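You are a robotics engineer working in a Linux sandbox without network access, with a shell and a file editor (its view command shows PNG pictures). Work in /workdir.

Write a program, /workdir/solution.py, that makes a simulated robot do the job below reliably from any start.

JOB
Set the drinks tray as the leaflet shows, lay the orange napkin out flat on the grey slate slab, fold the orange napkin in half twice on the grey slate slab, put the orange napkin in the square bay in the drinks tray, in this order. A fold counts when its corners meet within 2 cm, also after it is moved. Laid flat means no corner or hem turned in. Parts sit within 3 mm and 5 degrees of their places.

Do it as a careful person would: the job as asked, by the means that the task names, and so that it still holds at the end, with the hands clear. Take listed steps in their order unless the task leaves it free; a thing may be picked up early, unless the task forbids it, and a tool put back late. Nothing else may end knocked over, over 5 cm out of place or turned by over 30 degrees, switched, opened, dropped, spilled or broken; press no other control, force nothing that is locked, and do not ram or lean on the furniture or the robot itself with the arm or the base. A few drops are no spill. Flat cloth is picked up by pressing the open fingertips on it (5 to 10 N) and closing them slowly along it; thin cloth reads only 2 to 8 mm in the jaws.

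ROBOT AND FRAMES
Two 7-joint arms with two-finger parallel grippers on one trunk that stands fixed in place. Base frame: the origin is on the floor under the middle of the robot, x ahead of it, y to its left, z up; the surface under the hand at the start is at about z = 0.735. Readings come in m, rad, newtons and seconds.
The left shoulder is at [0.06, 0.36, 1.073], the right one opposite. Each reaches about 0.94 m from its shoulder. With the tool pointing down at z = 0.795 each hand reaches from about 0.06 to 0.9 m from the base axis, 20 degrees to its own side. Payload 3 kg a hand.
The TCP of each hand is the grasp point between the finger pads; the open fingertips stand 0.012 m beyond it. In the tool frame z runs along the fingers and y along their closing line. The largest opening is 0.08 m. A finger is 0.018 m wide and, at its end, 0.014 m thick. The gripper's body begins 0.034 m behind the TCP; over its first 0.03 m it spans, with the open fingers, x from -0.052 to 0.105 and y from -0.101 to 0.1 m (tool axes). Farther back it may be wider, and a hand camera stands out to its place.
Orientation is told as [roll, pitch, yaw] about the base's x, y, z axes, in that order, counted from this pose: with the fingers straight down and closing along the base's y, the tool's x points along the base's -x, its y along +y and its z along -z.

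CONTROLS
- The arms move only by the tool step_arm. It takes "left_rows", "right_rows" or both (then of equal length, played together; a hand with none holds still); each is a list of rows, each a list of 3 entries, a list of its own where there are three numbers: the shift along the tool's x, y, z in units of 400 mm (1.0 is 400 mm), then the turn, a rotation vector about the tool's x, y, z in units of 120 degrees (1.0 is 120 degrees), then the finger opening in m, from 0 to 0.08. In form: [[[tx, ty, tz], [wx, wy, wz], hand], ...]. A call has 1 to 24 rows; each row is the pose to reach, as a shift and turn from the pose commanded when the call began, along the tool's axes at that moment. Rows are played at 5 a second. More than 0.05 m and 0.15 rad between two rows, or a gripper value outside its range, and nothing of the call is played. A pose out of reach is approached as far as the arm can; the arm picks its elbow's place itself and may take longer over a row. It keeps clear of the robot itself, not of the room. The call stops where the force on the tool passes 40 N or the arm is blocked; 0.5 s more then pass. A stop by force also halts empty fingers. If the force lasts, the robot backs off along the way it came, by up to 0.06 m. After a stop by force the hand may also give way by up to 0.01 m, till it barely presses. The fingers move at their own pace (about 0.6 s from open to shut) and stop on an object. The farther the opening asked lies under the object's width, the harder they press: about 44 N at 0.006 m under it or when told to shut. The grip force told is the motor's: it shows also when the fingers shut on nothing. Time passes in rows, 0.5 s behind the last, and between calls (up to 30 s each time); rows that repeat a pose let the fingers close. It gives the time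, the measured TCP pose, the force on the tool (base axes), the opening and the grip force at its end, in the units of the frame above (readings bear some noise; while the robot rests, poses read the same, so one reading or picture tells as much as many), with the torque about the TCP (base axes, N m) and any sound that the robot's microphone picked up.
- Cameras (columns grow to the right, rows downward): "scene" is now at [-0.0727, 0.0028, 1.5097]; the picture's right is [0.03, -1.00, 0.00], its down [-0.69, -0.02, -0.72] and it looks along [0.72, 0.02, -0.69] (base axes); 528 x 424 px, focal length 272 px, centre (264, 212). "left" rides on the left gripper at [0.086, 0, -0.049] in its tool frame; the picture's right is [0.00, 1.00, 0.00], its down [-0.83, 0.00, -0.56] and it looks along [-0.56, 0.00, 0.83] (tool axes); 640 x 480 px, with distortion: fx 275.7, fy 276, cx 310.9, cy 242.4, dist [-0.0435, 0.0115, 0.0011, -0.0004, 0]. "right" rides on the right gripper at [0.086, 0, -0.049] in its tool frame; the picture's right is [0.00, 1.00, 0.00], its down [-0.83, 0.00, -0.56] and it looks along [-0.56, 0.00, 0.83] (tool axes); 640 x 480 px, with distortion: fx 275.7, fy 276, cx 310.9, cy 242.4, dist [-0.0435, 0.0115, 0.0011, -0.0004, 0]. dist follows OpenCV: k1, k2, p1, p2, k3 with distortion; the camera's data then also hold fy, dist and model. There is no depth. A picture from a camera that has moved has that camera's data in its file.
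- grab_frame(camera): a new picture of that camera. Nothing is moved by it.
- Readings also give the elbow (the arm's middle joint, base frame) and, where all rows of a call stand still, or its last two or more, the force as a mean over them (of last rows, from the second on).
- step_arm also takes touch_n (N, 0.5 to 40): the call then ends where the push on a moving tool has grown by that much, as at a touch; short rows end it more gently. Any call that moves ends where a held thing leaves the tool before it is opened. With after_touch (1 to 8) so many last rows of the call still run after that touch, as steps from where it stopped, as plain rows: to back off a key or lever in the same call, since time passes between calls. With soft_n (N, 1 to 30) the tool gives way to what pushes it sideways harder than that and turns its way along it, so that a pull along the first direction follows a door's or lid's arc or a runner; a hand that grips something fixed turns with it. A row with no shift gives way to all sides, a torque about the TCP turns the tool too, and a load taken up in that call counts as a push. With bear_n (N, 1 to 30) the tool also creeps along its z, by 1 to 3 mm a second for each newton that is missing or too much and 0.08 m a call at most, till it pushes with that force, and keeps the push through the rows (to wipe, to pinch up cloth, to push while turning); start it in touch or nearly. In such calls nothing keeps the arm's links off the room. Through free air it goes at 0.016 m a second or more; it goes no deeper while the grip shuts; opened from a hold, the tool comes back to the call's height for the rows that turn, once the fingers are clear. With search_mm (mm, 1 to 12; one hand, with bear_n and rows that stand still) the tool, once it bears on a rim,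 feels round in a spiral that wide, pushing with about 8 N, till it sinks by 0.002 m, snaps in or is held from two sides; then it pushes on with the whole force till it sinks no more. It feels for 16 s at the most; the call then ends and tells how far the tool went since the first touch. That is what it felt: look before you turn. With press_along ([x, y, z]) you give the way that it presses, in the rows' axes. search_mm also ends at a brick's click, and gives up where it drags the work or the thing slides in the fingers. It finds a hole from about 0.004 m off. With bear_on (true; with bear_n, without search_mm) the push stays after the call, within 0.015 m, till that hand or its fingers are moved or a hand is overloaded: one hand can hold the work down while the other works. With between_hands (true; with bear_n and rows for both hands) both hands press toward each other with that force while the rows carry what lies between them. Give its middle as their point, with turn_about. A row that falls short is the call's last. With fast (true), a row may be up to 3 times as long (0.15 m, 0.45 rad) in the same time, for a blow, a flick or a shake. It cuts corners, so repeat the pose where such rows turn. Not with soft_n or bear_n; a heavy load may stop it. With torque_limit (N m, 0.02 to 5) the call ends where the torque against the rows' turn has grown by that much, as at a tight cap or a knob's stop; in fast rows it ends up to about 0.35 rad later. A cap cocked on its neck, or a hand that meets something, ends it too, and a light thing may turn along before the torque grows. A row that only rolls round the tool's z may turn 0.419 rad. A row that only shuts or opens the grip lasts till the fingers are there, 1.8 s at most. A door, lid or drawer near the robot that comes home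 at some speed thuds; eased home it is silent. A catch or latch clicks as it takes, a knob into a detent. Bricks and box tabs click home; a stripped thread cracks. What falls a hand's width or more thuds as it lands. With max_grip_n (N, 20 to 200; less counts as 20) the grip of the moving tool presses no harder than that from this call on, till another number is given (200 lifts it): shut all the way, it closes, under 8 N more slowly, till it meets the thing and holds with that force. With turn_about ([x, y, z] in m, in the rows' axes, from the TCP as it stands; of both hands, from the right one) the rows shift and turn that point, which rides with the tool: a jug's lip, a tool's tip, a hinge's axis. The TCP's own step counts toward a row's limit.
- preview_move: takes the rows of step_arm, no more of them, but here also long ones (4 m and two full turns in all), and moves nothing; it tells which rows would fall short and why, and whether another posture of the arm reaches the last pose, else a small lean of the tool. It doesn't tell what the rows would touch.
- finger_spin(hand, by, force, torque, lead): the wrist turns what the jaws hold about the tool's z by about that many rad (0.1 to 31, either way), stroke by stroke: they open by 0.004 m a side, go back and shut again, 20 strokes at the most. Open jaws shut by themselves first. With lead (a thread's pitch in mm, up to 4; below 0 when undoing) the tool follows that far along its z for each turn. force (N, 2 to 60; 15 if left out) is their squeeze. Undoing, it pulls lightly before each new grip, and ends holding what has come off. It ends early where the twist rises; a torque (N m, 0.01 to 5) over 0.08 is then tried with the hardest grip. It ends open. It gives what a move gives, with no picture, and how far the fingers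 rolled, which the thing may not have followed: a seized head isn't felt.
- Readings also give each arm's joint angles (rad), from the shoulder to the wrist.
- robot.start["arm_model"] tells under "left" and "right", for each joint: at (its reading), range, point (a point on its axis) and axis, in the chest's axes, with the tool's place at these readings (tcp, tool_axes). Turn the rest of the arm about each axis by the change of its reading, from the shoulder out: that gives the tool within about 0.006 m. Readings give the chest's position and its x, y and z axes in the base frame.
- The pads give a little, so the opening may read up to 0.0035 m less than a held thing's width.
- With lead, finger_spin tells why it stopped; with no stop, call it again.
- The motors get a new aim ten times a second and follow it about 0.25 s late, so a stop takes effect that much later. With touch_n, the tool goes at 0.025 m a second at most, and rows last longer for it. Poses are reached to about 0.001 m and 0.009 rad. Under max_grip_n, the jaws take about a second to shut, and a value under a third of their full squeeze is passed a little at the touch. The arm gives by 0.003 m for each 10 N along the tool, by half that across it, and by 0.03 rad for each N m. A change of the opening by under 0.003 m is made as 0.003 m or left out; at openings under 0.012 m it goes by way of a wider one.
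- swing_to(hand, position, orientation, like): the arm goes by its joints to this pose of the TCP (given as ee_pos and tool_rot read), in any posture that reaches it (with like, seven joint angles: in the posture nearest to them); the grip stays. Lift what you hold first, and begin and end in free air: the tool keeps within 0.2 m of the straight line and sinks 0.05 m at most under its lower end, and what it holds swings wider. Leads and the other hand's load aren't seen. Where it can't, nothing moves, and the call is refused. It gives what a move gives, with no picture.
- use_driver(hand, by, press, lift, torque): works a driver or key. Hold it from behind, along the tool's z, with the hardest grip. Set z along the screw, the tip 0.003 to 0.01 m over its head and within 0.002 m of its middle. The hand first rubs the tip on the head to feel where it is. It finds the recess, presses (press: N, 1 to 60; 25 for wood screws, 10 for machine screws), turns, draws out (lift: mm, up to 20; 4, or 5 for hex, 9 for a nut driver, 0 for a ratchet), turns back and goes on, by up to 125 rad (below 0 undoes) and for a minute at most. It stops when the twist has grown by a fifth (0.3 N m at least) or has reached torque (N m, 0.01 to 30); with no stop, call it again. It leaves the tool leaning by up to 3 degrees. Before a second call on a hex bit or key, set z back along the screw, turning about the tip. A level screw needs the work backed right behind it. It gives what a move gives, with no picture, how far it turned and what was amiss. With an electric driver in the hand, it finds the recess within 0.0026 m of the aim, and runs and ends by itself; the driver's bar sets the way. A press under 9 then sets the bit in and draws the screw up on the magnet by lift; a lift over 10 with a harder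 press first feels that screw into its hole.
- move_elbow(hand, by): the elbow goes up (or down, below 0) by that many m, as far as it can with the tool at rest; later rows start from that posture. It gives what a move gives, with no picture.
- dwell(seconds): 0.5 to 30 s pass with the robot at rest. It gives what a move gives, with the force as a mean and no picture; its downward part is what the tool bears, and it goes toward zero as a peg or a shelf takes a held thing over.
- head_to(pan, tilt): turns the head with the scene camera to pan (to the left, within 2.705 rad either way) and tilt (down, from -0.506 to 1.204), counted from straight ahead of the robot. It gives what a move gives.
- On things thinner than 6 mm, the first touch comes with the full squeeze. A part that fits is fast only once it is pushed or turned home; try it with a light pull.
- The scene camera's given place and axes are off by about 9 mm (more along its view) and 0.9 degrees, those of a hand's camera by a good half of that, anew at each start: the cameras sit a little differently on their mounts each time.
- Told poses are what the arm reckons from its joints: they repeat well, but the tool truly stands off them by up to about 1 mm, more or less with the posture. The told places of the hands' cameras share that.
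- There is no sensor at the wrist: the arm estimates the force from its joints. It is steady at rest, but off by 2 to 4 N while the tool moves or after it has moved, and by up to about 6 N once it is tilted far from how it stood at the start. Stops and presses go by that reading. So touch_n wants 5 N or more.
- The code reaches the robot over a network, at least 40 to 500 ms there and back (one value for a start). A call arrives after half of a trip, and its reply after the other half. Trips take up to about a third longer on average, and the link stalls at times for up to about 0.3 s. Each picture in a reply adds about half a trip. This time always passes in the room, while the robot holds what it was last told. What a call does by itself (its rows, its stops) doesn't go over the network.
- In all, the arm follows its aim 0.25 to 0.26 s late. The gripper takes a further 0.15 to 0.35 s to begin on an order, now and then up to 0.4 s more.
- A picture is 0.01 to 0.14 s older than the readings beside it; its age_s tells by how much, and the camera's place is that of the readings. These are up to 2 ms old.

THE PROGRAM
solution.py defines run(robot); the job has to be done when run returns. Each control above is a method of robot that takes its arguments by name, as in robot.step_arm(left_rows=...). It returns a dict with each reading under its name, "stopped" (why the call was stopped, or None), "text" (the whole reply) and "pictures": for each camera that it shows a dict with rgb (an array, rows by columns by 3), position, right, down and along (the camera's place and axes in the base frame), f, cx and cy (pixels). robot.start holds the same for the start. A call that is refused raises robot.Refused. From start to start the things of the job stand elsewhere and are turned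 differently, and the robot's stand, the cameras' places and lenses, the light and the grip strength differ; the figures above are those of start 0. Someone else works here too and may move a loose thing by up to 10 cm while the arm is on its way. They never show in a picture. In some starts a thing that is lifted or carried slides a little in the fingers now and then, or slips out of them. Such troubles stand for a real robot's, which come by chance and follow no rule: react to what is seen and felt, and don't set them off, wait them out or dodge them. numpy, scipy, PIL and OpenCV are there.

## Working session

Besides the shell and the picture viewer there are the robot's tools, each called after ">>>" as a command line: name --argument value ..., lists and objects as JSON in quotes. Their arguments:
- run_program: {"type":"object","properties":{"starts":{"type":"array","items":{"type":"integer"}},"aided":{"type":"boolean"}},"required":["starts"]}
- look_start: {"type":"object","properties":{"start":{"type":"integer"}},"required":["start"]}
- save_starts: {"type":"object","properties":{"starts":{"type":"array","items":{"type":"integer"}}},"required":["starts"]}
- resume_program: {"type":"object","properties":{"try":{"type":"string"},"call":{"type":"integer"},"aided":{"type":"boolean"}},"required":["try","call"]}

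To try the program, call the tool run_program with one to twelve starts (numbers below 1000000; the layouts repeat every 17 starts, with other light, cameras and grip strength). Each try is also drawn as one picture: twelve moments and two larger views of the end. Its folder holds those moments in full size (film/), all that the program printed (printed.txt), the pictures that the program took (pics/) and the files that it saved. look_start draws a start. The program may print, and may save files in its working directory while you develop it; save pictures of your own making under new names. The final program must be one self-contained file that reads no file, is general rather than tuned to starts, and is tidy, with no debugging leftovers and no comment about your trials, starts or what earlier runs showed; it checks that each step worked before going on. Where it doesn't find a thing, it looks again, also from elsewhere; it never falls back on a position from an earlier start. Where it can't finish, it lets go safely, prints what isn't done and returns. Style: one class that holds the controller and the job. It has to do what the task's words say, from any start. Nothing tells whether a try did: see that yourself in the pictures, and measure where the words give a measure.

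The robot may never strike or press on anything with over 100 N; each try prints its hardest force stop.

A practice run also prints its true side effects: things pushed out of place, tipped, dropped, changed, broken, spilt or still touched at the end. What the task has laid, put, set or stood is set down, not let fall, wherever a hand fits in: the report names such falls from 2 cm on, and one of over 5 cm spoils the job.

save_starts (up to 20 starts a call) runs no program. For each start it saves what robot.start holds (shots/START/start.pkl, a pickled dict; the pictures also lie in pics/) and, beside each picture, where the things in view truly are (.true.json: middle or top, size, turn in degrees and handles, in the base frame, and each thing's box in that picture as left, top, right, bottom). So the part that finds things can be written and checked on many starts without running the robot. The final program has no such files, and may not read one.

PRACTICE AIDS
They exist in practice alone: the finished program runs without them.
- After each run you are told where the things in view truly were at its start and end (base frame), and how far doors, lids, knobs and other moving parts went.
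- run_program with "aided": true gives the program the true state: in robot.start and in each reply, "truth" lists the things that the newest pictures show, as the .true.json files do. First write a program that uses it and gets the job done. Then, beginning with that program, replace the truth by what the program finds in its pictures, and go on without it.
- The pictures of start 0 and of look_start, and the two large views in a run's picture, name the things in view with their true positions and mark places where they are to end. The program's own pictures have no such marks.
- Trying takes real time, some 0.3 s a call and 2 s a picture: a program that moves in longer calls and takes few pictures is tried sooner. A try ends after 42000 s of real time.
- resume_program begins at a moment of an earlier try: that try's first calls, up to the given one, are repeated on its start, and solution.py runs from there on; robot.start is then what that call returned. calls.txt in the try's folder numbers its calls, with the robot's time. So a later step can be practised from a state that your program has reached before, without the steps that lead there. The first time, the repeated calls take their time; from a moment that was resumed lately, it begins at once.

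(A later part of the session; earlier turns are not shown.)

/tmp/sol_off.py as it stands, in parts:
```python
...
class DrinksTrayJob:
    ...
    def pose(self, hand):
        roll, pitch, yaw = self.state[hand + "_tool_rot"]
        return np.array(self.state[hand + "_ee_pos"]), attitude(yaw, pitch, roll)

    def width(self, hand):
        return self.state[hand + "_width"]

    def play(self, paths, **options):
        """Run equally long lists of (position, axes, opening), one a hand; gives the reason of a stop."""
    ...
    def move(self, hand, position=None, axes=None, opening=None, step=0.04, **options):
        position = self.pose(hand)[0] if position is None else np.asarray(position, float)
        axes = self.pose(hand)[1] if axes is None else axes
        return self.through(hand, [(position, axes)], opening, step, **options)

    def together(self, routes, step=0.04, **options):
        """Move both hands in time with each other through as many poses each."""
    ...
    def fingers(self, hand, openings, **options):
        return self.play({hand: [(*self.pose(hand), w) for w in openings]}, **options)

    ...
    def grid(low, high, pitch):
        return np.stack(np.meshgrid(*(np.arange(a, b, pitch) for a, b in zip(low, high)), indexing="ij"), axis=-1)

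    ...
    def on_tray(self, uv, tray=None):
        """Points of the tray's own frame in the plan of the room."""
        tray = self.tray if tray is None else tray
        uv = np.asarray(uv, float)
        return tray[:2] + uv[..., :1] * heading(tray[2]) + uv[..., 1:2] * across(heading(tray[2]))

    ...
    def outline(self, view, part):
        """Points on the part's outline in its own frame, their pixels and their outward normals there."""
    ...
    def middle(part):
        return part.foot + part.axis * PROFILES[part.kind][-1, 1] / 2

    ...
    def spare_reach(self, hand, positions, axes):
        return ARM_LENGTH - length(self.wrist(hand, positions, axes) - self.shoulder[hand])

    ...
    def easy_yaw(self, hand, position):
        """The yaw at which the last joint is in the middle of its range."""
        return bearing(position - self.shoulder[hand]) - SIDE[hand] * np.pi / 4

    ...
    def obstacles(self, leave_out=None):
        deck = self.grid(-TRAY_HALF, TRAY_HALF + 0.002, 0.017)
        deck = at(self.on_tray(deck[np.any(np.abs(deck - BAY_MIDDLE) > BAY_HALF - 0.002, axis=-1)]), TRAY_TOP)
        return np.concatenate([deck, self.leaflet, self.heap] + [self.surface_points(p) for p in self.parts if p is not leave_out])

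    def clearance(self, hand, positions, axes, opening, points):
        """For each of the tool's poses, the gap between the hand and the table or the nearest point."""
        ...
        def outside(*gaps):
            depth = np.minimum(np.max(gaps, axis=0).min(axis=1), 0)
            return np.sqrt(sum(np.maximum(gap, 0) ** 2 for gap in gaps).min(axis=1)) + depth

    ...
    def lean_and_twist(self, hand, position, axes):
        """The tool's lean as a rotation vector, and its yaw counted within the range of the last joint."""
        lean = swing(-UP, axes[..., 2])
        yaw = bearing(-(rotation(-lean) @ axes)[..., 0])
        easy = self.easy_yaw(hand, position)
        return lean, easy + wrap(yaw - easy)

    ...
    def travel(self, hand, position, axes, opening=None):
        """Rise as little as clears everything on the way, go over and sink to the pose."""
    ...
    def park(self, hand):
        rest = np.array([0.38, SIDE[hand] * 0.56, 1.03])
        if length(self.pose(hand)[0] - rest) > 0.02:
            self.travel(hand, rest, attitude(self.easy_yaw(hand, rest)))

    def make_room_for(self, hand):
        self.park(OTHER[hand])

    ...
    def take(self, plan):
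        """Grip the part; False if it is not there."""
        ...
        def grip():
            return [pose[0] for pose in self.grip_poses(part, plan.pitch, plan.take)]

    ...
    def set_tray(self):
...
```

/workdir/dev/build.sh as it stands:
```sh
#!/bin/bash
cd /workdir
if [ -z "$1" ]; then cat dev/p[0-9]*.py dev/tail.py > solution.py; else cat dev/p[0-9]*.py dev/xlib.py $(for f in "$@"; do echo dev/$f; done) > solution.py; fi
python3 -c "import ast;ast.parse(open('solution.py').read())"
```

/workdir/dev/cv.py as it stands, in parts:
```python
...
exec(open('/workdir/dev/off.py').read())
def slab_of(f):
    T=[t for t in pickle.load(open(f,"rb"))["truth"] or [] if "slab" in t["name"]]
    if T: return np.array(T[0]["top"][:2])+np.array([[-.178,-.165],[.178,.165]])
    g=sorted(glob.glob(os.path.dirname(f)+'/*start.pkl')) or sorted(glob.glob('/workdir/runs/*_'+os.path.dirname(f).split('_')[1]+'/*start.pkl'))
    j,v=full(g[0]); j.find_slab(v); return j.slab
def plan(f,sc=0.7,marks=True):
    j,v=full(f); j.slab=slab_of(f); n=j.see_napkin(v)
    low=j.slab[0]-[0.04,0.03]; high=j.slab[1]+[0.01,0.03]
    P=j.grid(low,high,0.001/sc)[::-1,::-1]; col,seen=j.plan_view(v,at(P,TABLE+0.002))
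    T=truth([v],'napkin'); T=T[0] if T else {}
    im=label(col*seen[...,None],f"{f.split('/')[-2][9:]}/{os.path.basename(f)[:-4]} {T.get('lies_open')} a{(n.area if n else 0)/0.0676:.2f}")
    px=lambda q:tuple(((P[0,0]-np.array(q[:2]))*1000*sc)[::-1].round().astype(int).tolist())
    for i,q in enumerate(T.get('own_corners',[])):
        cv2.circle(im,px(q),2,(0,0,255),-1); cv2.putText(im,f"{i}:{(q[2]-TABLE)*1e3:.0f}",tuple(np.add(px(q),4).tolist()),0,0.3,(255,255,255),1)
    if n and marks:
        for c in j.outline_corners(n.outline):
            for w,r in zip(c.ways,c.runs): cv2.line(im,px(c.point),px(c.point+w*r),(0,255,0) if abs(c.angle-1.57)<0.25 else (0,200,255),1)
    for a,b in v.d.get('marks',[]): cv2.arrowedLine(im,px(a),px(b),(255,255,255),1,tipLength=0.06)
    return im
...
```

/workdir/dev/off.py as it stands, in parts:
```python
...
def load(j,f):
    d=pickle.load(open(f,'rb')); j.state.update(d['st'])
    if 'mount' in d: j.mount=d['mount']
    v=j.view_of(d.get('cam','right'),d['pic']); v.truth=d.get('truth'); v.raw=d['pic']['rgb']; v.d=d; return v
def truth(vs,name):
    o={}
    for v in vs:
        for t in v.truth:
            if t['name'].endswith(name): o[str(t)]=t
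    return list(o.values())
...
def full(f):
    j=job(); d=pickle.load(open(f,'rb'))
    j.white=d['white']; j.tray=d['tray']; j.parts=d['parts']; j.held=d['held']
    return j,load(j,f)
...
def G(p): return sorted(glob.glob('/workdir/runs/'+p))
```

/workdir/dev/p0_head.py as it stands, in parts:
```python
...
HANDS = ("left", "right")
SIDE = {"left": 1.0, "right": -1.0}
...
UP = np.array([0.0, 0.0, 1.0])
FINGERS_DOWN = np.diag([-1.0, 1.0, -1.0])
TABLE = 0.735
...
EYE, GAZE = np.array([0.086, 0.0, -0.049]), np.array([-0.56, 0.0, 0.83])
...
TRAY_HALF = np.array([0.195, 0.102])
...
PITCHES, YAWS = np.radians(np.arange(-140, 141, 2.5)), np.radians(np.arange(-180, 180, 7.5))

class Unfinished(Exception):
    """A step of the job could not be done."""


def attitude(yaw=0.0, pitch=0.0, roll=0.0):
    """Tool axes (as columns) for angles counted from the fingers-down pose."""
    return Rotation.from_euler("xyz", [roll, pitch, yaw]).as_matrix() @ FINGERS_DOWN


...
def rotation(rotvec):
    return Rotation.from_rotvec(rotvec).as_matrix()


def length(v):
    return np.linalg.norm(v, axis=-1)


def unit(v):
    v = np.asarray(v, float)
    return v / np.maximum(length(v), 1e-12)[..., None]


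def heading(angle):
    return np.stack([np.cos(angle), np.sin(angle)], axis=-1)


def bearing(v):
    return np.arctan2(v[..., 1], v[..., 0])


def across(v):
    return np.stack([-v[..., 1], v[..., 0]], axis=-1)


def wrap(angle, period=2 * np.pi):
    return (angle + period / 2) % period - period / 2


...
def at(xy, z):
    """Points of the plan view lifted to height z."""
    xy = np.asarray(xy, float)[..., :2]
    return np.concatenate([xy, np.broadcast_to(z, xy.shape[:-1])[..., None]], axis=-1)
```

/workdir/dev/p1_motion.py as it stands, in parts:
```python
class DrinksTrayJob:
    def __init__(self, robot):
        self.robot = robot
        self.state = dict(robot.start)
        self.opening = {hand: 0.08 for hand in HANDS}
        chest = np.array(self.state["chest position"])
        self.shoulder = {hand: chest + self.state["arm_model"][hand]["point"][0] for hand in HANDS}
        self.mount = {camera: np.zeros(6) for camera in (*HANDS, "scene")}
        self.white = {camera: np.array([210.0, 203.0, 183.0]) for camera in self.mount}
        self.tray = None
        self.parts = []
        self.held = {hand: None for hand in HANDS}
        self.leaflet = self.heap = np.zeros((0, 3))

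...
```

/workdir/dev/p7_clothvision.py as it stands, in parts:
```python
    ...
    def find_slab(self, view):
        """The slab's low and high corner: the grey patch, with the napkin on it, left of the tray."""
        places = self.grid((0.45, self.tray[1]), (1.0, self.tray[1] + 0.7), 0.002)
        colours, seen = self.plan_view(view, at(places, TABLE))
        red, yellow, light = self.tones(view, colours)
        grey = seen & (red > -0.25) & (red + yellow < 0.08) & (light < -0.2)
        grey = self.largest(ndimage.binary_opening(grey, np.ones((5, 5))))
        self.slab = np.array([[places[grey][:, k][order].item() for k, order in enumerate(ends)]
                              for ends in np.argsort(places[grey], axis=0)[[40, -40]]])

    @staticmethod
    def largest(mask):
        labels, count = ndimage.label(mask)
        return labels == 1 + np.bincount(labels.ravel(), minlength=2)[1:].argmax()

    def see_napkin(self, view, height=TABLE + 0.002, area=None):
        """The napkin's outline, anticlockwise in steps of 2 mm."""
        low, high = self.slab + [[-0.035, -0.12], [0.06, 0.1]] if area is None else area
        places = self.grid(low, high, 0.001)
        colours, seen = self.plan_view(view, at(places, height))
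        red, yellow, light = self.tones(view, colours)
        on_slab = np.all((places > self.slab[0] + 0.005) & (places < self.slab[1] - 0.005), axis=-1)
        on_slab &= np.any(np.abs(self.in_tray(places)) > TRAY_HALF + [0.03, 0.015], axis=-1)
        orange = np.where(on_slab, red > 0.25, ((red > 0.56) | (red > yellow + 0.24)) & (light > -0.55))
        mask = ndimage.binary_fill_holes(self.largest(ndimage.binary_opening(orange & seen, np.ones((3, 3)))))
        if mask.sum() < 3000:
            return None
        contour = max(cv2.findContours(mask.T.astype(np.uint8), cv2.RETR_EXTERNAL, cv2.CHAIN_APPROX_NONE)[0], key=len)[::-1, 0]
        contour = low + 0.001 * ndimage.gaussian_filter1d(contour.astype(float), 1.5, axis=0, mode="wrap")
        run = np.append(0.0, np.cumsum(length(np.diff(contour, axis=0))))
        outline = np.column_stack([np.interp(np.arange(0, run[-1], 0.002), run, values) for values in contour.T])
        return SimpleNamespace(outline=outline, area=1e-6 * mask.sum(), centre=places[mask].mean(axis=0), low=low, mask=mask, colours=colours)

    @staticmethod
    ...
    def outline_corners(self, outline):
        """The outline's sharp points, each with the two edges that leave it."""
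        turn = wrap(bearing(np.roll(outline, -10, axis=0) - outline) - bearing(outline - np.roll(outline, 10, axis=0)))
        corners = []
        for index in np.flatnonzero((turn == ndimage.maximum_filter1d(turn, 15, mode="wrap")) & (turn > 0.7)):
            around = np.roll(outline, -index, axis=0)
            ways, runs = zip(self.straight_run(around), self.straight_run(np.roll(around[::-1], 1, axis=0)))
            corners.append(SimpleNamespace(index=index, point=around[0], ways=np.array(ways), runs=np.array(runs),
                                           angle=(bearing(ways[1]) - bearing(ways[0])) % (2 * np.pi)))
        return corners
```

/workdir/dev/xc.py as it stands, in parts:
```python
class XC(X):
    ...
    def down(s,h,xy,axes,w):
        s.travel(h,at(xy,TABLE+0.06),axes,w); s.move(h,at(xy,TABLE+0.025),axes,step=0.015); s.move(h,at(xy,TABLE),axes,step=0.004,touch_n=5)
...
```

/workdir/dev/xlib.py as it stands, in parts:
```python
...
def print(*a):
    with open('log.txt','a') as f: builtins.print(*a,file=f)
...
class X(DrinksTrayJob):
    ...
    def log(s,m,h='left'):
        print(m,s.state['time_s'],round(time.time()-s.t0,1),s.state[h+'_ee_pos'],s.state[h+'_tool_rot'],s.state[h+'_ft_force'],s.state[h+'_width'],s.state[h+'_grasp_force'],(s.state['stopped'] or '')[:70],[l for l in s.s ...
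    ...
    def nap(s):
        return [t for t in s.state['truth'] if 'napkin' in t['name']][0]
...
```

```bash
cd /workdir && python3 - <<'E'
import re
p='dev/p0_head.py'; s=open(p).read()
s=s.replace('''

class Unfinished(Exception):
    """A step of the job could not be done."""
''','''
NAPKIN = 0.26
# The height of the TCP with the fingertips on flat cloth, and the leans tried for that.
ON_CLOTH, LEANS = TABLE + 0.0135, sorted(np.arange(-0.6, 0.61, 0.03), key=abs)
# The yaws at which the hands work side by side, with their cameras on the outside.
ABREAST = {"left": -np.pi / 2, "right": np.pi / 2}
# The outward directions of the right, far, left and near hem.
HEMS = np.array([(0.0, -1.0), (1.0, 0.0), (0.0, 1.0), (-1.0, 0.0)])


class Unfinished(Exception):
    """A step of the job could not be done."""


class Mishap(Exception):
    """A move with the napkin went otherwise than planned."""
''')
s=s.replace("        self.tray = None\n","        self.tray = self.slab = self.middle = None\n")
open(p,'w').write(s)
E
cat >> dev/p7_clothvision.py <<'E'
    def corner_near(self, napkin, point, reach=0.015):
        return min((c for c in napkin.corners if length(c.point - point) < reach), key=lambda c: length(c.point - point), default=None)

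    @staticmethod
    def quadrilateral(outline):
        """The four points of an outline that enclose the most, anticlockwise from the near right one."""
        diagonals = heading(np.radians(cv2.minAreaRect(outline.astype(np.float32))[2] + np.arange(45, 360, 90)))
        points = outline[np.argmax(outline @ diagonals.T, axis=0)]
        for k in list(range(4)) * 2:
            points[k] = outline[np.argmax(outline @ across(points[k - 1] - points[k - 3]))]
        return np.roll(points, -points.sum(axis=1).argmin(), axis=0)

    @staticmethod
    def is_whole(outline, corner):
        """Whether two straight hems run right up to this point and meet there squarely."""
        if corner is None:
            return False
        around = np.roll(outline, -corner.index, axis=0)
        starts, ways = around[[9, -9]], unit(around[[24, -24]] - around[[9, -9]])
        return abs(ways[0] @ ways[1]) < 0.4 and np.abs(np.sum((corner.point - starts) * across(ways), axis=1)).max() < 0.005

E
python3 - <<'E'
p='/workdir/dev/p7_clothvision.py'; s=open(p).read()
s=s.replace('''        return SimpleNamespace(outline=outline, area=1e-6 * mask.sum(), centre=places[mask].mean(axis=0), low=low, mask=mask, colours=colours)
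''','''        napkin = SimpleNamespace(outline=outline, share=1e-6 * mask.sum() / NAPKIN ** 2, centre=places[mask].mean(axis=0),
                                 corners=self.outline_corners(outline), points=self.quadrilateral(outline))
        napkin.sides = np.roll(napkin.points, -1, axis=0) - napkin.points
        napkin.whole = np.array([self.is_whole(outline, self.corner_near(napkin, point)) for point in napkin.points])
        return napkin
''')
s=s.replace('''axis=0)[[40, -40]]])
''','''axis=0)[[40, -40]]])
        tray_end = self.on_tray(TRAY_HALF * np.array([(1, 1), (1, -1), (-1, 1), (-1, -1)]))[:, 1].max()
        self.middle = np.array([self.slab[:, 0].mean(), (max(tray_end + 0.02, self.slab[0, 1]) + self.slab[1, 1]) / 2])
        beside = self.grid((self.slab[0, 0], self.slab[1, 1] + 0.028), self.slab[1] + (0.05, 0.2), 0.015).reshape(-1, 2)
        self.heap = np.concatenate([at(beside, TABLE + 0.01), at(beside, TABLE + 0.03), at(beside + (0, 0.07), TABLE + 0.05)])
''')
open(p,'w').write(s)
E
cat > dev/p8_cloth.py <<'E'
    # ------------------------------------------------------ handling the napkin

    def reaching(self, hand, position, yaw):
        """The pose at this place that leans away from the shoulder no more than the reach calls for."""
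        about = np.cross(unit(at(position - self.shoulder[hand], 0.0)), UP)
        axes = rotation(np.arange(0, 1.1, 0.01)[:, None] * about) @ attitude(yaw)
        return position, axes[np.argmax(np.minimum(self.spare_reach(hand, position, axes), 0.008))]

    def footing(self, hand, spot, yaws, opening=0.044):
        """Tool axes that set both fingertips on this spot with room round the hand, or None."""
        yaws = [yaw for yaw in yaws if abs(wrap(yaw - self.easy_yaw(hand, at(spot, TABLE)))) < 2.7]
        if not yaws or spot[0] < self.slab[0, 0] - 0.025:
            return None
        axes = Rotation.from_euler("yz", list(itertools.product(LEANS, yaws))).as_matrix() @ FINGERS_DOWN
        positions = np.tile(at(spot, ON_CLOTH), (len(axes), 1))
        fits = np.minimum(self.spare_reach(hand, positions + 0.02 * UP, axes), self.clearance(hand, positions, axes, opening, self.obstacles())) > 0.007
        return axes[fits.argmax()] if fits.any() else None

    def either_way(self, hand, spot, yaw):
        easy = self.easy_yaw(hand, at(spot, TABLE))
        return sorted((yaw, yaw + np.pi), key=lambda angle: abs(wrap(angle - easy)))

    def check_arrival(self, hand, position):
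        if length(self.pose(hand)[0] - position) > 0.012:
            raise Mishap(f"the {hand} hand did not get to its place")

    def hover(self, hand, spot, axes, opening=0.044, height=0.07):
        if axes is None:
            raise Mishap(f"the {hand} hand has no room at the napkin")
        self.travel(hand, at(spot, TABLE + height), axes, opening)
        self.check_arrival(hand, at(spot, TABLE + height))

    def touch_down(self, hand, spot, axes):
        self.move(hand, at(spot, ON_CLOTH + 0.016), axes, step=0.012)
        self.move(hand, at(spot, TABLE), axes, step=0.005, touch_n=6)
        self.check_arrival(hand, at(spot, ON_CLOTH))

    def pinch(self, hand, spot, axes, force=5):
        """Press the open fingertips on the cloth and close them slowly along it."""
        self.touch_down(hand, spot, axes)
        for _ in range(3):
            openings = [min(self.width(hand), 0.08), *np.arange(min(self.width(hand), 0.08), 0.004, -0.005), 0.0, 0.0]
            if not self.fingers(hand, openings, bear_n=force, press_along=(-UP @ axes).tolist(), max_grip_n=20):
                break
        self.fingers(hand, [0.0])
        self.pinching.add(hand)
        self.check_pinches()

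    def check_pinches(self):
        for hand in self.pinching:
            if self.width(hand) < 0.0008:
                raise Mishap(f"the napkin is not in the {hand} hand")

    def carry(self, routes, step=0.02):
        """Take the napkin through stops of (spot, height over the table, yaw), as many for each hand."""
        stops = {hand: np.array([(*self.pose(hand)[0], self.lean_and_twist(hand, *self.pose(hand))[1])]
                                + [(*spot, TABLE + height, yaw) for spot, height, yaw in route]) for hand, route in routes.items()}
        legs = np.max([length(np.diff(stop, axis=0) * (1, 1, 1, 0.15)) for stop in stops.values()], axis=0)
        self.together({hand: [self.reaching(hand, row[:3], row[3]) for a, b, leg in zip(stop, stop[1:], legs)
                              for row in np.linspace(a, b, int(leg / step) + 2)[1:]] for hand, stop in stops.items()})
        self.check_pinches()
        for hand, stop in stops.items():
            self.check_arrival(hand, stop[-1, :3])

    def yaw_of(self, hand):
        return self.lean_and_twist(hand, *self.pose(hand))[1]

    def release(self, hands):
        self.play({hand: [(self.pose(hand)[0] + lift * UP, self.pose(hand)[1], 0.04) for lift in (0, 0, 0, 0, 0.01, 0.025, 0.04, 0.06)]
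                   for hand in hands})
        self.pinching -= set(hands)

    def put_down(self):
        """Lower whatever the hands still have of the napkin over the slab, and let go of it."""
        for hand in [hand for hand in HANDS if hand not in self.pinching or self.width(hand) < 0.0008]:
            self.release([hand])
            if hand == "right" or self.pinching - {hand}:
                self.park(hand)
        if self.pinching:
            spots = {hand: self.pose(hand)[0][:2] for hand in self.pinching}
            if len(spots) == 1 and max(self.pose(hand)[0][2] for hand in spots) > TABLE + 0.06:
                spots = {hand: self.middle if hand == "left" else self.right_place() for hand in spots}
            self.together({hand: [self.reaching(hand, at(spot, z), self.yaw_of(hand)) for z in (self.pose(hand)[0][2], TABLE + 0.03)]
                           for hand, spot in spots.items()}, step=0.02)
            self.release(spots)

    def drag(self, start, end, yaw, turn=0.0, opening=0.07):
        """Press the left fingertips on the napkin and slide it."""
        options = [(self.footing("left", start, [y], opening), self.footing("left", end, [y + turn], opening))
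                   for y in self.either_way("left", start, yaw)]
        first, last = next((pair for pair in options if all(axes is not None for axes in pair)), (None, None))
        self.hover("left", start, first, opening)
        self.touch_down("left", start, first)
        self.move("left", at(end, self.pose("left")[0][2]), last, step=0.008, bear_n=4, press_along=(-UP @ first).tolist())
        self.move("left", self.pose("left")[0] + 0.05 * UP, step=0.015)

    def view_from_above(self, spot, height=0.33):
        self.make_room_for("left")
        axes = attitude(0.0, 0.39)
        self.travel("left", at(spot, TABLE + height) - axes @ EYE, axes, 0.08)
        return self.look("left")

    def survey_napkin(self):
        for shift in ((-0.03, 0.0), (-0.06, -0.12), (-0.06, 0.1)):
            napkin = self.see_napkin(self.view_from_above(self.middle + shift))
            if napkin:
                return napkin
        raise Unfinished("the napkin is not to be seen")

    # ----------------------------------------------------- spreading the napkin

    def right_place(self):
        """Where the right hand holds the napkin's near right corner."""
        return np.array([self.slab[0, 0] + 0.06, self.middle[1] - 0.125])

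    def pinch_corner(self, hand, corner):
        """Take a corner so that the hem towards the other hand leads straight away from the camera."""
        side = corner.ways[int(hand == "left")]
        top = -SIDE[hand] * across(side)
        spot = corner.point + 0.015 * top + 0.019 * side
        axes = self.footing(hand, spot, [bearing(top)])
        self.hover(hand, spot, axes)
        self.pinch(hand, spot, axes)

    def hem_grips(self, napkin):
        """Spots well along the edges that leave the corners, best first, each with the way it is to be trailed."""
        grips = []
        for corner, k in itertools.product(napkin.corners, (0, 1)):
            run = np.clip(corner.runs[k] - 0.01, 0.03, 0.11)
            index = corner.index + (1 - 2 * k) * int(run / 0.002)
            before, point, after = napkin.outline.take([index - 6, index, index + 6], axis=0, mode="wrap")
            inward = across(unit(after - before))
            spot = point + 0.019 * inward
            axes = self.footing("left", spot, self.either_way("left", spot, bearing(after - before)))
            if axes is not None:
                grips.append((run * (1 + self.is_whole(napkin.outline, corner)), spot, axes, bearing((1 - 2 * k) * inward)))
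        return [grip[1:] for grip in sorted(grips, key=lambda grip: -grip[0])]

    def trail(self, yaw):
        """Let the napkin hang from the left hand and lay it down so that its lowest corner lies before the right hand."""
        way, goal = heading(0.9), self.right_place() - 0.015
        origin = goal - 0.04 * way
        for _ in range(2):
            self.make_room_for("left")
            self.carry({"left": [((self.pose("left")[0][:2] + self.middle) / 2, 0.3, self.yaw_of("left")), (origin + 0.04 * way, 0.38, yaw)]}, 0.03)
            self.carry({"left": [(origin, 0.34, yaw), (origin + 0.31 * way, 0.04, yaw)]})
            self.travel("right", at(goal - (0, 0.05), TABLE + 0.14), attitude(ABREAST["right"]), 0.08)
            napkin = self.see_napkin(self.look("right"), area=(self.slab[0] - (0.035, 0.15), self.middle + 0.05))
            if not napkin or not napkin.corners:
                break
            tip = min(napkin.corners, key=lambda corner: corner.point @ way)
            if self.footing("right", tip.point + 0.024 * way, [bearing(across(tip.ways[0]))]) is not None:
                return tip
            origin = origin + goal - tip.point
        raise Mishap("no corner of the napkin came within the right hand's reach")

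    def hang(self, spot, angle, most, yaws):
        """Lift the napkin with both hands, the right one over the spot, and part them till it is taut."""
        spots = {hand: self.pose(hand)[0][:2] for hand in HANDS}
        span = min(length(spots["left"] - spots["right"]), most)
        ends = {"left": spot + span * heading(angle), "right": spot}
        self.carry({hand: [(spots[hand], 0.14, self.yaw_of(hand)), (ends[hand], 0.3, yaws[hand])] for hand in HANDS})
        self.move("left", at(spot + (most + 0.002) * heading(angle), TABLE + 0.3), step=0.004, touch_n=6)
        self.check_pinches()
        return length(self.pose("left")[0] - self.pose("right")[0]) - 0.004

    def open_out(self, napkin, attempt):
        """Get two neighbouring corners of the napkin into the hands, however it lies."""
        grips = self.hem_grips(napkin) or [(napkin.centre, self.footing("left", napkin.centre, YAWS[::6]), 0.0)]
        spot, axes, leading = grips[attempt // 2 % len(grips)]
        self.hover("left", spot, axes)
        self.pinch("left", spot, axes)
        yaw = 0.9 - np.pi / 2 + np.pi * round((wrap(self.yaw_of("left") - leading) + np.pi / 2) / np.pi)
        self.pinch_corner("right", self.trail(yaw if yaw < 0 else -3.4))
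        place, yaws = self.right_place(), {"left": self.yaw_of("left"), "right": ABREAST["right"]}
        span = self.hang(place + (-0.03, 0.03), 1.1, 0.34, yaws)
        slant = np.clip(np.arccos(min(NAPKIN / (span + 0.04), 1.0)), 0.4, 0.7)
        stops = [(place + (-0.09, 0.07), 1.2, 0.29), (place + (-0.09, 0.07), 1.2, 0.26), (place, slant, 0.025)]
        self.carry({hand: [(spot + (hand == "left") * span * heading(angle), height, yaws[hand]) for spot, angle, height in stops] for hand in HANDS})
        self.release(["left"])
        axes = attitude(ABREAST["left"], 0.39)
        self.travel("left", at(self.middle + (-0.07, 0.12), TABLE + 0.3) - axes @ EYE, axes, 0.08)
        napkin = self.see_napkin(self.look("left"))
        corners = [corner for corner in napkin.corners if length(corner.point - place) > 0.14] if napkin else []
        if not corners:
            raise Mishap("no second corner of the napkin came to light")
        corner = max(corners, key=lambda corner: corner.point @ heading(slant + 1.75))
        apart = place - corner.point
        self.carry({"right": [(corner.point + max(length(apart), 0.23) * unit(apart), 0.025, bearing(-apart))]})
        self.pinch_corner("left", corner)

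    def take_near_corners(self, napkin):
        corners = {"right": self.corner_near(napkin, napkin.points[0], 0.03), "left": self.corner_near(napkin, napkin.points[3], 0.03)}
        if not all(corners.values()):
            raise Mishap("the napkin has no two near corners")
        along = unit(napkin.sides[3])
        self.hover("left", napkin.points[3] - 0.1 * along, attitude(ABREAST["left"]), height=0.16)
        for hand, corner in corners.items():
            corner.ways = np.array([across(along)] * 2)
            self.pinch_corner(hand, corner)

    def lay_out(self, whole=True):
        """Hang the napkin from two corners and lay it down: whole, or just its lower hem, at the near side."""
        span = self.hang(self.middle - (0.06, 0.115), np.pi / 2, NAPKIN - 0.026, ABREAST)
        lanes = {hand: self.middle[1] + SIDE[hand] * span / 2 for hand in HANDS}
        near, shoulder = self.slab[0, 0], self.shoulder["right"]
        far = min(near + 0.29, shoulder[0] + np.sqrt(0.925 ** 2 - (lanes["right"] - shoulder[1]) ** 2))
        stops = ([(far, 0.29), (far, 0.255), (max(near + 0.005, far - 0.26), 0.019)] if whole else
                 [(near + 0.02, 0.29), (near + 0.02, 0.255), (near + 0.15, 0.13), (near + 0.14, 0.03)])
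        self.carry({hand: [((x, lanes[hand]), height, ABREAST[hand]) for x, height in stops] for hand in HANDS}, 0.016)
        self.release(HANDS)

    def draw_hem(self, napkin, k, middle):
        """Slide the napkin by one hem till that lies square and half a napkin from the given middle."""
        side = napkin.sides[k]
        start = napkin.points[k] + side / 2 + 0.035 * across(unit(side))
        self.drag(start, middle + (NAPKIN / 2 - 0.035) * HEMS[k], bearing(across(side)), wrap(bearing(across(HEMS[k])) - bearing(side)))

    def lies_flat(self, napkin):
        on_slab = np.all((napkin.points > self.slab[0]) & (napkin.points < self.slab[1]))
        return on_slab and napkin.whole.all() and napkin.share > 0.985 and length(napkin.sides).min() > NAPKIN - 0.012

    def spread_napkin(self):
        smoothed = laid = opened = 0
        for _ in range(40):
            napkin = self.survey_napkin()
            if self.lies_flat(napkin):
                return napkin
            hems = napkin.whole & np.roll(napkin.whole, -1) & (np.abs(length(napkin.sides) - NAPKIN + 0.01) < 0.025)
            near_hem_handy = self.footing("right", napkin.points[0] + 0.017, [bearing(-napkin.sides[3])]) is not None
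            try:
                if napkin.whole.all() and napkin.share > 0.7 and smoothed < 5:
                    smoothed += 1
                    short = np.sum((self.middle - napkin.points - napkin.sides / 2) * HEMS, axis=1)
                    self.draw_hem(napkin, short.argmax(), self.middle + 0.008 * HEMS[short.argmax()])
                elif (hems[3] or hems[1] and napkin.share > 0.7) and laid < 4:
                    laid += 1
                    if not near_hem_handy:
                        self.draw_hem(napkin, 3, self.middle - (0.035, 0))
                        continue
                    smoothed = 0
                    self.take_near_corners(napkin)
                    self.lay_out(whole=hems[3])
                else:
                    smoothed, laid, opened = 0, 0, opened + 1
                    self.open_out(napkin, opened - 1)
                    self.lay_out()
            except Mishap as mishap:
                self.recover(mishap)
        raise Unfinished("the napkin does not lie flat")

    def recover(self, mishap):
        self.put_down()

    # ------------------------------------------------------- folding the napkin

    def fold_once(self, napkin):
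        """Lift the napkin by the middles of its side hems, so that the halves hang together, and lay it down."""
        for _ in range(4):
            ends = {"right": napkin.points[0] + napkin.sides[0] / 2, "left": napkin.points[2] + napkin.sides[2] / 2}
            crease = unit(ends["left"] - ends["right"])
            spots = {hand: end - SIDE[hand] * 0.02 * crease for hand, end in ends.items()}
            axes = {hand: self.footing(hand, spot, [bearing(-SIDE[hand] * crease)]) for hand, spot in spots.items()}
            if all(a is not None for a in axes.values()):
                break
            lane = self.middle[1] - NAPKIN / 2 + 0.02
            x = next((x for x in self.slab[0, 0] + np.arange(0.15, 0.085, -0.005)
                      if self.footing("right", np.array([x + 0.012, lane]), [ABREAST["right"]]) is not None), self.slab[0, 0] + 0.085)
            self.draw_hem(napkin, 3, np.array([x, self.middle[1]]))
            napkin = self.survey_napkin()
        self.hover("left", spots["left"] + 0.1 * crease, axes["left"], height=0.16)
        for hand, spot in spots.items():
            self.hover(hand, spot, axes[hand])
            self.pinch(hand, spot, axes[hand])
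        span, near = length(spots["left"] - spots["right"]), self.slab[0, 0] + 0.035
        self.carry({hand: [(spots[hand], 0.165, self.yaw_of(hand))] + [((x, self.middle[1] + SIDE[hand] * span / 2), height, ABREAST[hand])
                           for x, height in ((near + 0.15, 0.165), (near + 0.15, 0.145), (near, 0.018))] for hand in HANDS}, 0.012)
        self.release(HANDS)

    def fold_again(self, napkin):
        """Lift the folded napkin by its middle and lay it down towards the right."""
        spot, along = napkin.points.mean(axis=0), unit(napkin.sides[1] - napkin.sides[3])
        axes = self.footing("left", spot, [bearing(-across(along))], 0.06)
        self.hover("left", spot, axes, 0.06)
        self.pinch("left", spot, axes, 10)
        end = np.array([self.slab[0, 0] + 0.09, self.middle[1] - 0.1])
        self.carry({"left": [(spot, 0.17, 0.0), (end + (0, 0.15), 0.17, 0.0), (end + (0, 0.15), 0.15, 0.0), (end, 0.02, 0.0)]}, 0.012)
        self.release(["left"])

E
sed -i 's/        self.held = {hand: None for hand in HANDS}/&\n        self.pinching = set()/' dev/p0_head.py
cat > dev/xp.py <<'E'
import glob,traceback
class XP(X):
    def look(s,c):
        v=super().look(c)
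        if s.slab is not None: s.ntop=s.n; s.tell(s.tag)
        return v
    def tell(s,tag):
        try:
            n=s.nap(); C=s.corners()
            print('SHOT',s.n,tag,s.state['time_s'],'open',n['lies_open'],'top',n['top_z'],np.round((C-[0,0,TABLE])*1e3).astype(int).tolist(),'sides',np.round(length(C-np.roll(C,1,0))*1e3))
        except Exception as e: print('SHOT',s.n,tag,'no truth')
    def mark(s,a,b):
        f=glob.glob(f'{s.ntop:03d}*.pkl')[0]; d=pickle.load(open(f,'rb')); d.setdefault('marks',[]).append((a,b)); pickle.dump(d,open(f,'wb'))
    def survey_napkin(s):
        s.tag='top'; n=super().survey_napkin(); s.tag='mid'
        print(f'NAP {n.share:.2f}',n.whole.astype(int),np.round(length(n.sides)*1e3).astype(int)); return n
    def pinch(s,h,spot,axes,*a):
        d=axes[:2,1]*s.opening[h]/2; s.mark(spot-d,spot+d)
        try: super().pinch(h,spot,axes,*a)
        finally: s.log('pinch',h)
    def drag(s,a,b,*k): s.mark(a,b); super().drag(a,b,*k)
    def hang(s,*a):
        r=super().hang(*a); print(f'SPAN {r:.3f}'); n=s.ntop; s.tag='hang'; s.look('scene'); s.tag='mid'; s.ntop=n; return r
    def recover(s,m):
        print('MISHAP',m,[f.name for f in traceback.extract_tb(m.__traceback__)][1:],s.state['time_s']); super().recover(m)
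    def prepare(s):
        try: s.set_tray()
        except Unfinished as e: print('TRAY',e)
        s.tag='start'; s.find_slab(s.view_from_above(np.array([0.69,s.tray[1]+0.37])))
        print('INIT',s.slab.ravel(),s.middle,s.state['time_s']); s.keep()
    KEEP=('mount','white','tray','parts','leaflet','heap','slab','middle')
    def keep(s): pickle.dump({k:getattr(s,k) for k in s.KEEP},open('state.pk','wb'))
    @classmethod
    def resume(cls,robot,run):
        st=pickle.load(open(sorted(glob.glob(f'/workdir/runs/{run}/*.pkl'))[0],'rb'))['st']; st.update({k:v for k,v in robot.start.items() if k!='pictures'})
        st.update(robot.dwell(seconds=0.5))
        s=cls(SimpleNamespace(start=st)); s.robot=robot; s.__dict__.update(pickle.load(open(f'/workdir/runs/{run}/state.pk','rb'))); s.keep()
        s.opening={h:0.0 if s.width(h)<0.012 else min(0.08,s.width(h)) for h in HANDS}; print('INIT'); return s
    def crumple(s,rng):
        n=s.survey_napkin(); k=rng.integers(4); p=n.points[k]+0.03*unit(n.centre-n.points[k]); a=s.footing('left',p,[0,-1.57])
        s.hover('left',p,a); s.pinch('left',p,a,3); m=s.middle-[0.03,0.0]; y=rng.uniform(-3,1.5)
        s.carry({'left':[(m,0.38,y)]},0.04); s.carry({'left':[(m+rng.uniform(-.05,.05,2),z,y) for z in (0.28,0.2,0.12,0.05)]},0.03); s.release(['left'])
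E
cat > dev/x10.py <<'E'
def run(robot):
    s=XP(robot); s.prepare()
    try:
        n=s.spread_napkin(); print('FLAT',s.state['time_s'])
        s.fold_once(n); n=s.survey_napkin(); s.fold_again(n); n=s.survey_napkin()
    except (Unfinished,Mishap) as e: print('END',e)
E
sed -i 's/for _ in range(40):/for _ in range(12):/' dev/p8_cloth.py
python3 - <<'E'
p='/workdir/dev/cv.py'; s=open(p).read()
s=s.replace('''def slab_of(f):
''','''def slab_of(f):
    g=os.path.dirname(f)+'/state.pk'
    if os.path.exists(g) and 'slab' in pickle.load(open(g,'rb')): return pickle.load(open(g,'rb'))['slab']
''').replace("(n.area if n else 0)/0.0676","(n.share if n else 0)").replace("abs(c.angle-1.57)<0.25","j.is_whole(n.outline,c)").replace("px(c.point+w*r)","px(c.point+w*0.025)").replace("low=j.slab[0]-[0.04,0.03]","low=j.slab[0]-[0.05,0.04]").replace("T=truth([v],'napkin')","T=truth([v],'napkin') if v.truth else []")
open(p,'w').write(s)
E
dev/build.sh xp.py x10.py; python3 - <<'E'
exec(open('/workdir/dev/off.py').read())
import time
for f in G('016_start1/*top.pkl')+G('012_start0/*top.pkl')[:1]:
    j,v=full(f); j.find_slab(v); n=j.see_napkin(v); t=time.time(); g=j.hem_grips(n)
    print(j.slab.ravel(),j.middle,n.share,n.whole,length(n.sides),len(g),time.time()-t)
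print(j.reaching('right',np.array([0.78,0.2,1.0]),1.57))
E
```

```text
[0.54   0.1454 0.898  0.4774] [0.719  0.3157] 0.9945266272189348 [False  True  True  True] [0.2572 0.2618 0.2603 0.2218] 6 0.12316560745239258
[0.54   0.1454 0.898  0.4774] [0.719  0.3157] 0.9610207100591714 [ True  True  True False] [0.2484 0.2563 0.2586 0.2158] 8 0.08307218551635742
[0.54   0.1454 0.898  0.4774] [0.719  0.3157] 0.5347928994082839 [False  True False  True] [0.1226 0.2801 0.1206 0.2622] 8 0.08342313766479492
[0.54   0.1454 0.898  0.4774] [0.719  0.3157] 0.3036538461538461 [ True  True  True  True] [0.1363 0.1586 0.1226 0.1367] 8 0.08673453330993652
[0.542  0.1476 0.896  0.4776] [0.719  0.3453] 0.3376035502958579 [False  True False  True] [0.1077 0.1597 0.1585 0.1296] 10 0.14156365394592285
(array([0.78, 0.2 , 1.  ]), array([[ 0.1196, -0.8455,  0.5205],
       [-0.9063,  0.121 ,  0.4048],
       [-0.4052, -0.5202, -0.7518]]))
```

```bash
cd /workdir && python3 - <<'E'
exec(open('/workdir/dev/off.py').read())
for f in G('016_start1/*top.pkl')[:2]+G('015_start1/*top.pkl')[1:]:
    j,v=full(f); j.find_slab(v); n=j.see_napkin(v); o=[]
    for p in n.points:
        c=j.corner_near(n,p)
        if c is None: o.append(None); continue
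        around = np.roll(n.outline, -c.index, axis=0)
        starts, ways = around[[9, -9]], unit(around[[24, -24]] - around[[9, -9]])
        o.append((round(np.degrees(np.arccos(ways[0]@ways[1]))),*np.round(1e3*np.sum((c.point - starts) * across(ways), axis=1)).astype(int).tolist()))
    print(o,np.round(length(n.sides)*1e3),round(n.share,3))
E
```

```text
[(85, 5, -2), (89, 2, -1), (90, -1, -3), (113, 1, 0)] [257. 262. 260. 222.] 0.995
[(91, 1, -5), (89, 2, -1), (92, 0, -2), (120, -4, 1)] [248. 256. 259. 216.] 0.961
[(83, 5, -4), (91, 1, 0), (91, 0, -1), (112, 1, 0)] [255. 262. 258. 219.] 0.986
[(84, 5, -3), (90, 2, 0), (91, 0, -2), (109, 2, -1)] [255. 263. 266. 218.] 0.997
[(86, 7, -1), (89, 2, -1), (92, -1, -1), (111, 1, 1)] [252. 261. 267. 217.] 0.99
[(96, 5, 5), (89, 1, -1), (91, -1, -3), (106, 1, -4)] [242. 264. 267. 213.] 0.968
[(89, 3, -8), (91, 2, -2), (92, -1, -2), (114, 0, -2)] [226. 258. 268. 222.] 0.97
[(89, 3, -8), (92, 2, -1), (93, -4, -5), (115, 0, -2)] [247. 257. 266. 221.] 1.0
[(81, 5, -2), (92, 2, -2), (92, -3, -4), (116, 0, -2)] [247. 264. 265. 208.] 0.978
```

```bash
cd /workdir && python3 - <<'E'
p='/workdir/dev/p7_clothvision.py'; s=open(p).read()
s=s.replace('''            around = np.roll(outline, -index, axis=0)
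            ways, runs''','''            piece = outline.take(index + np.arange(-10, 11), axis=0, mode="wrap")
            index += np.argmax(piece[5:-5] @ across(piece[0] - piece[-1])) - 5
            around = np.roll(outline, -index, axis=0)
            ways, runs''')
s=s.replace("abs(ways[0] @ ways[1]) < 0.4 and","abs(ways[0] @ ways[1]) < 0.26 and")
open(p,'w').write(s)
E
dev/build.sh xp.py x10.py; python3 - <<'E'
exec(open('/workdir/dev/off.py').read())
for f in G('015_start1/*top.pkl')[1:]:
    j,v=full(f); j.find_slab(v); n=j.see_napkin(v); print(n.whole.astype(int),end='')
E
```

```text
[0 1 1 0][1 1 1 0][0 1 1 0][0 1 1 0][0 1 1 0][0 1 1 0][1 1 1 0]
```

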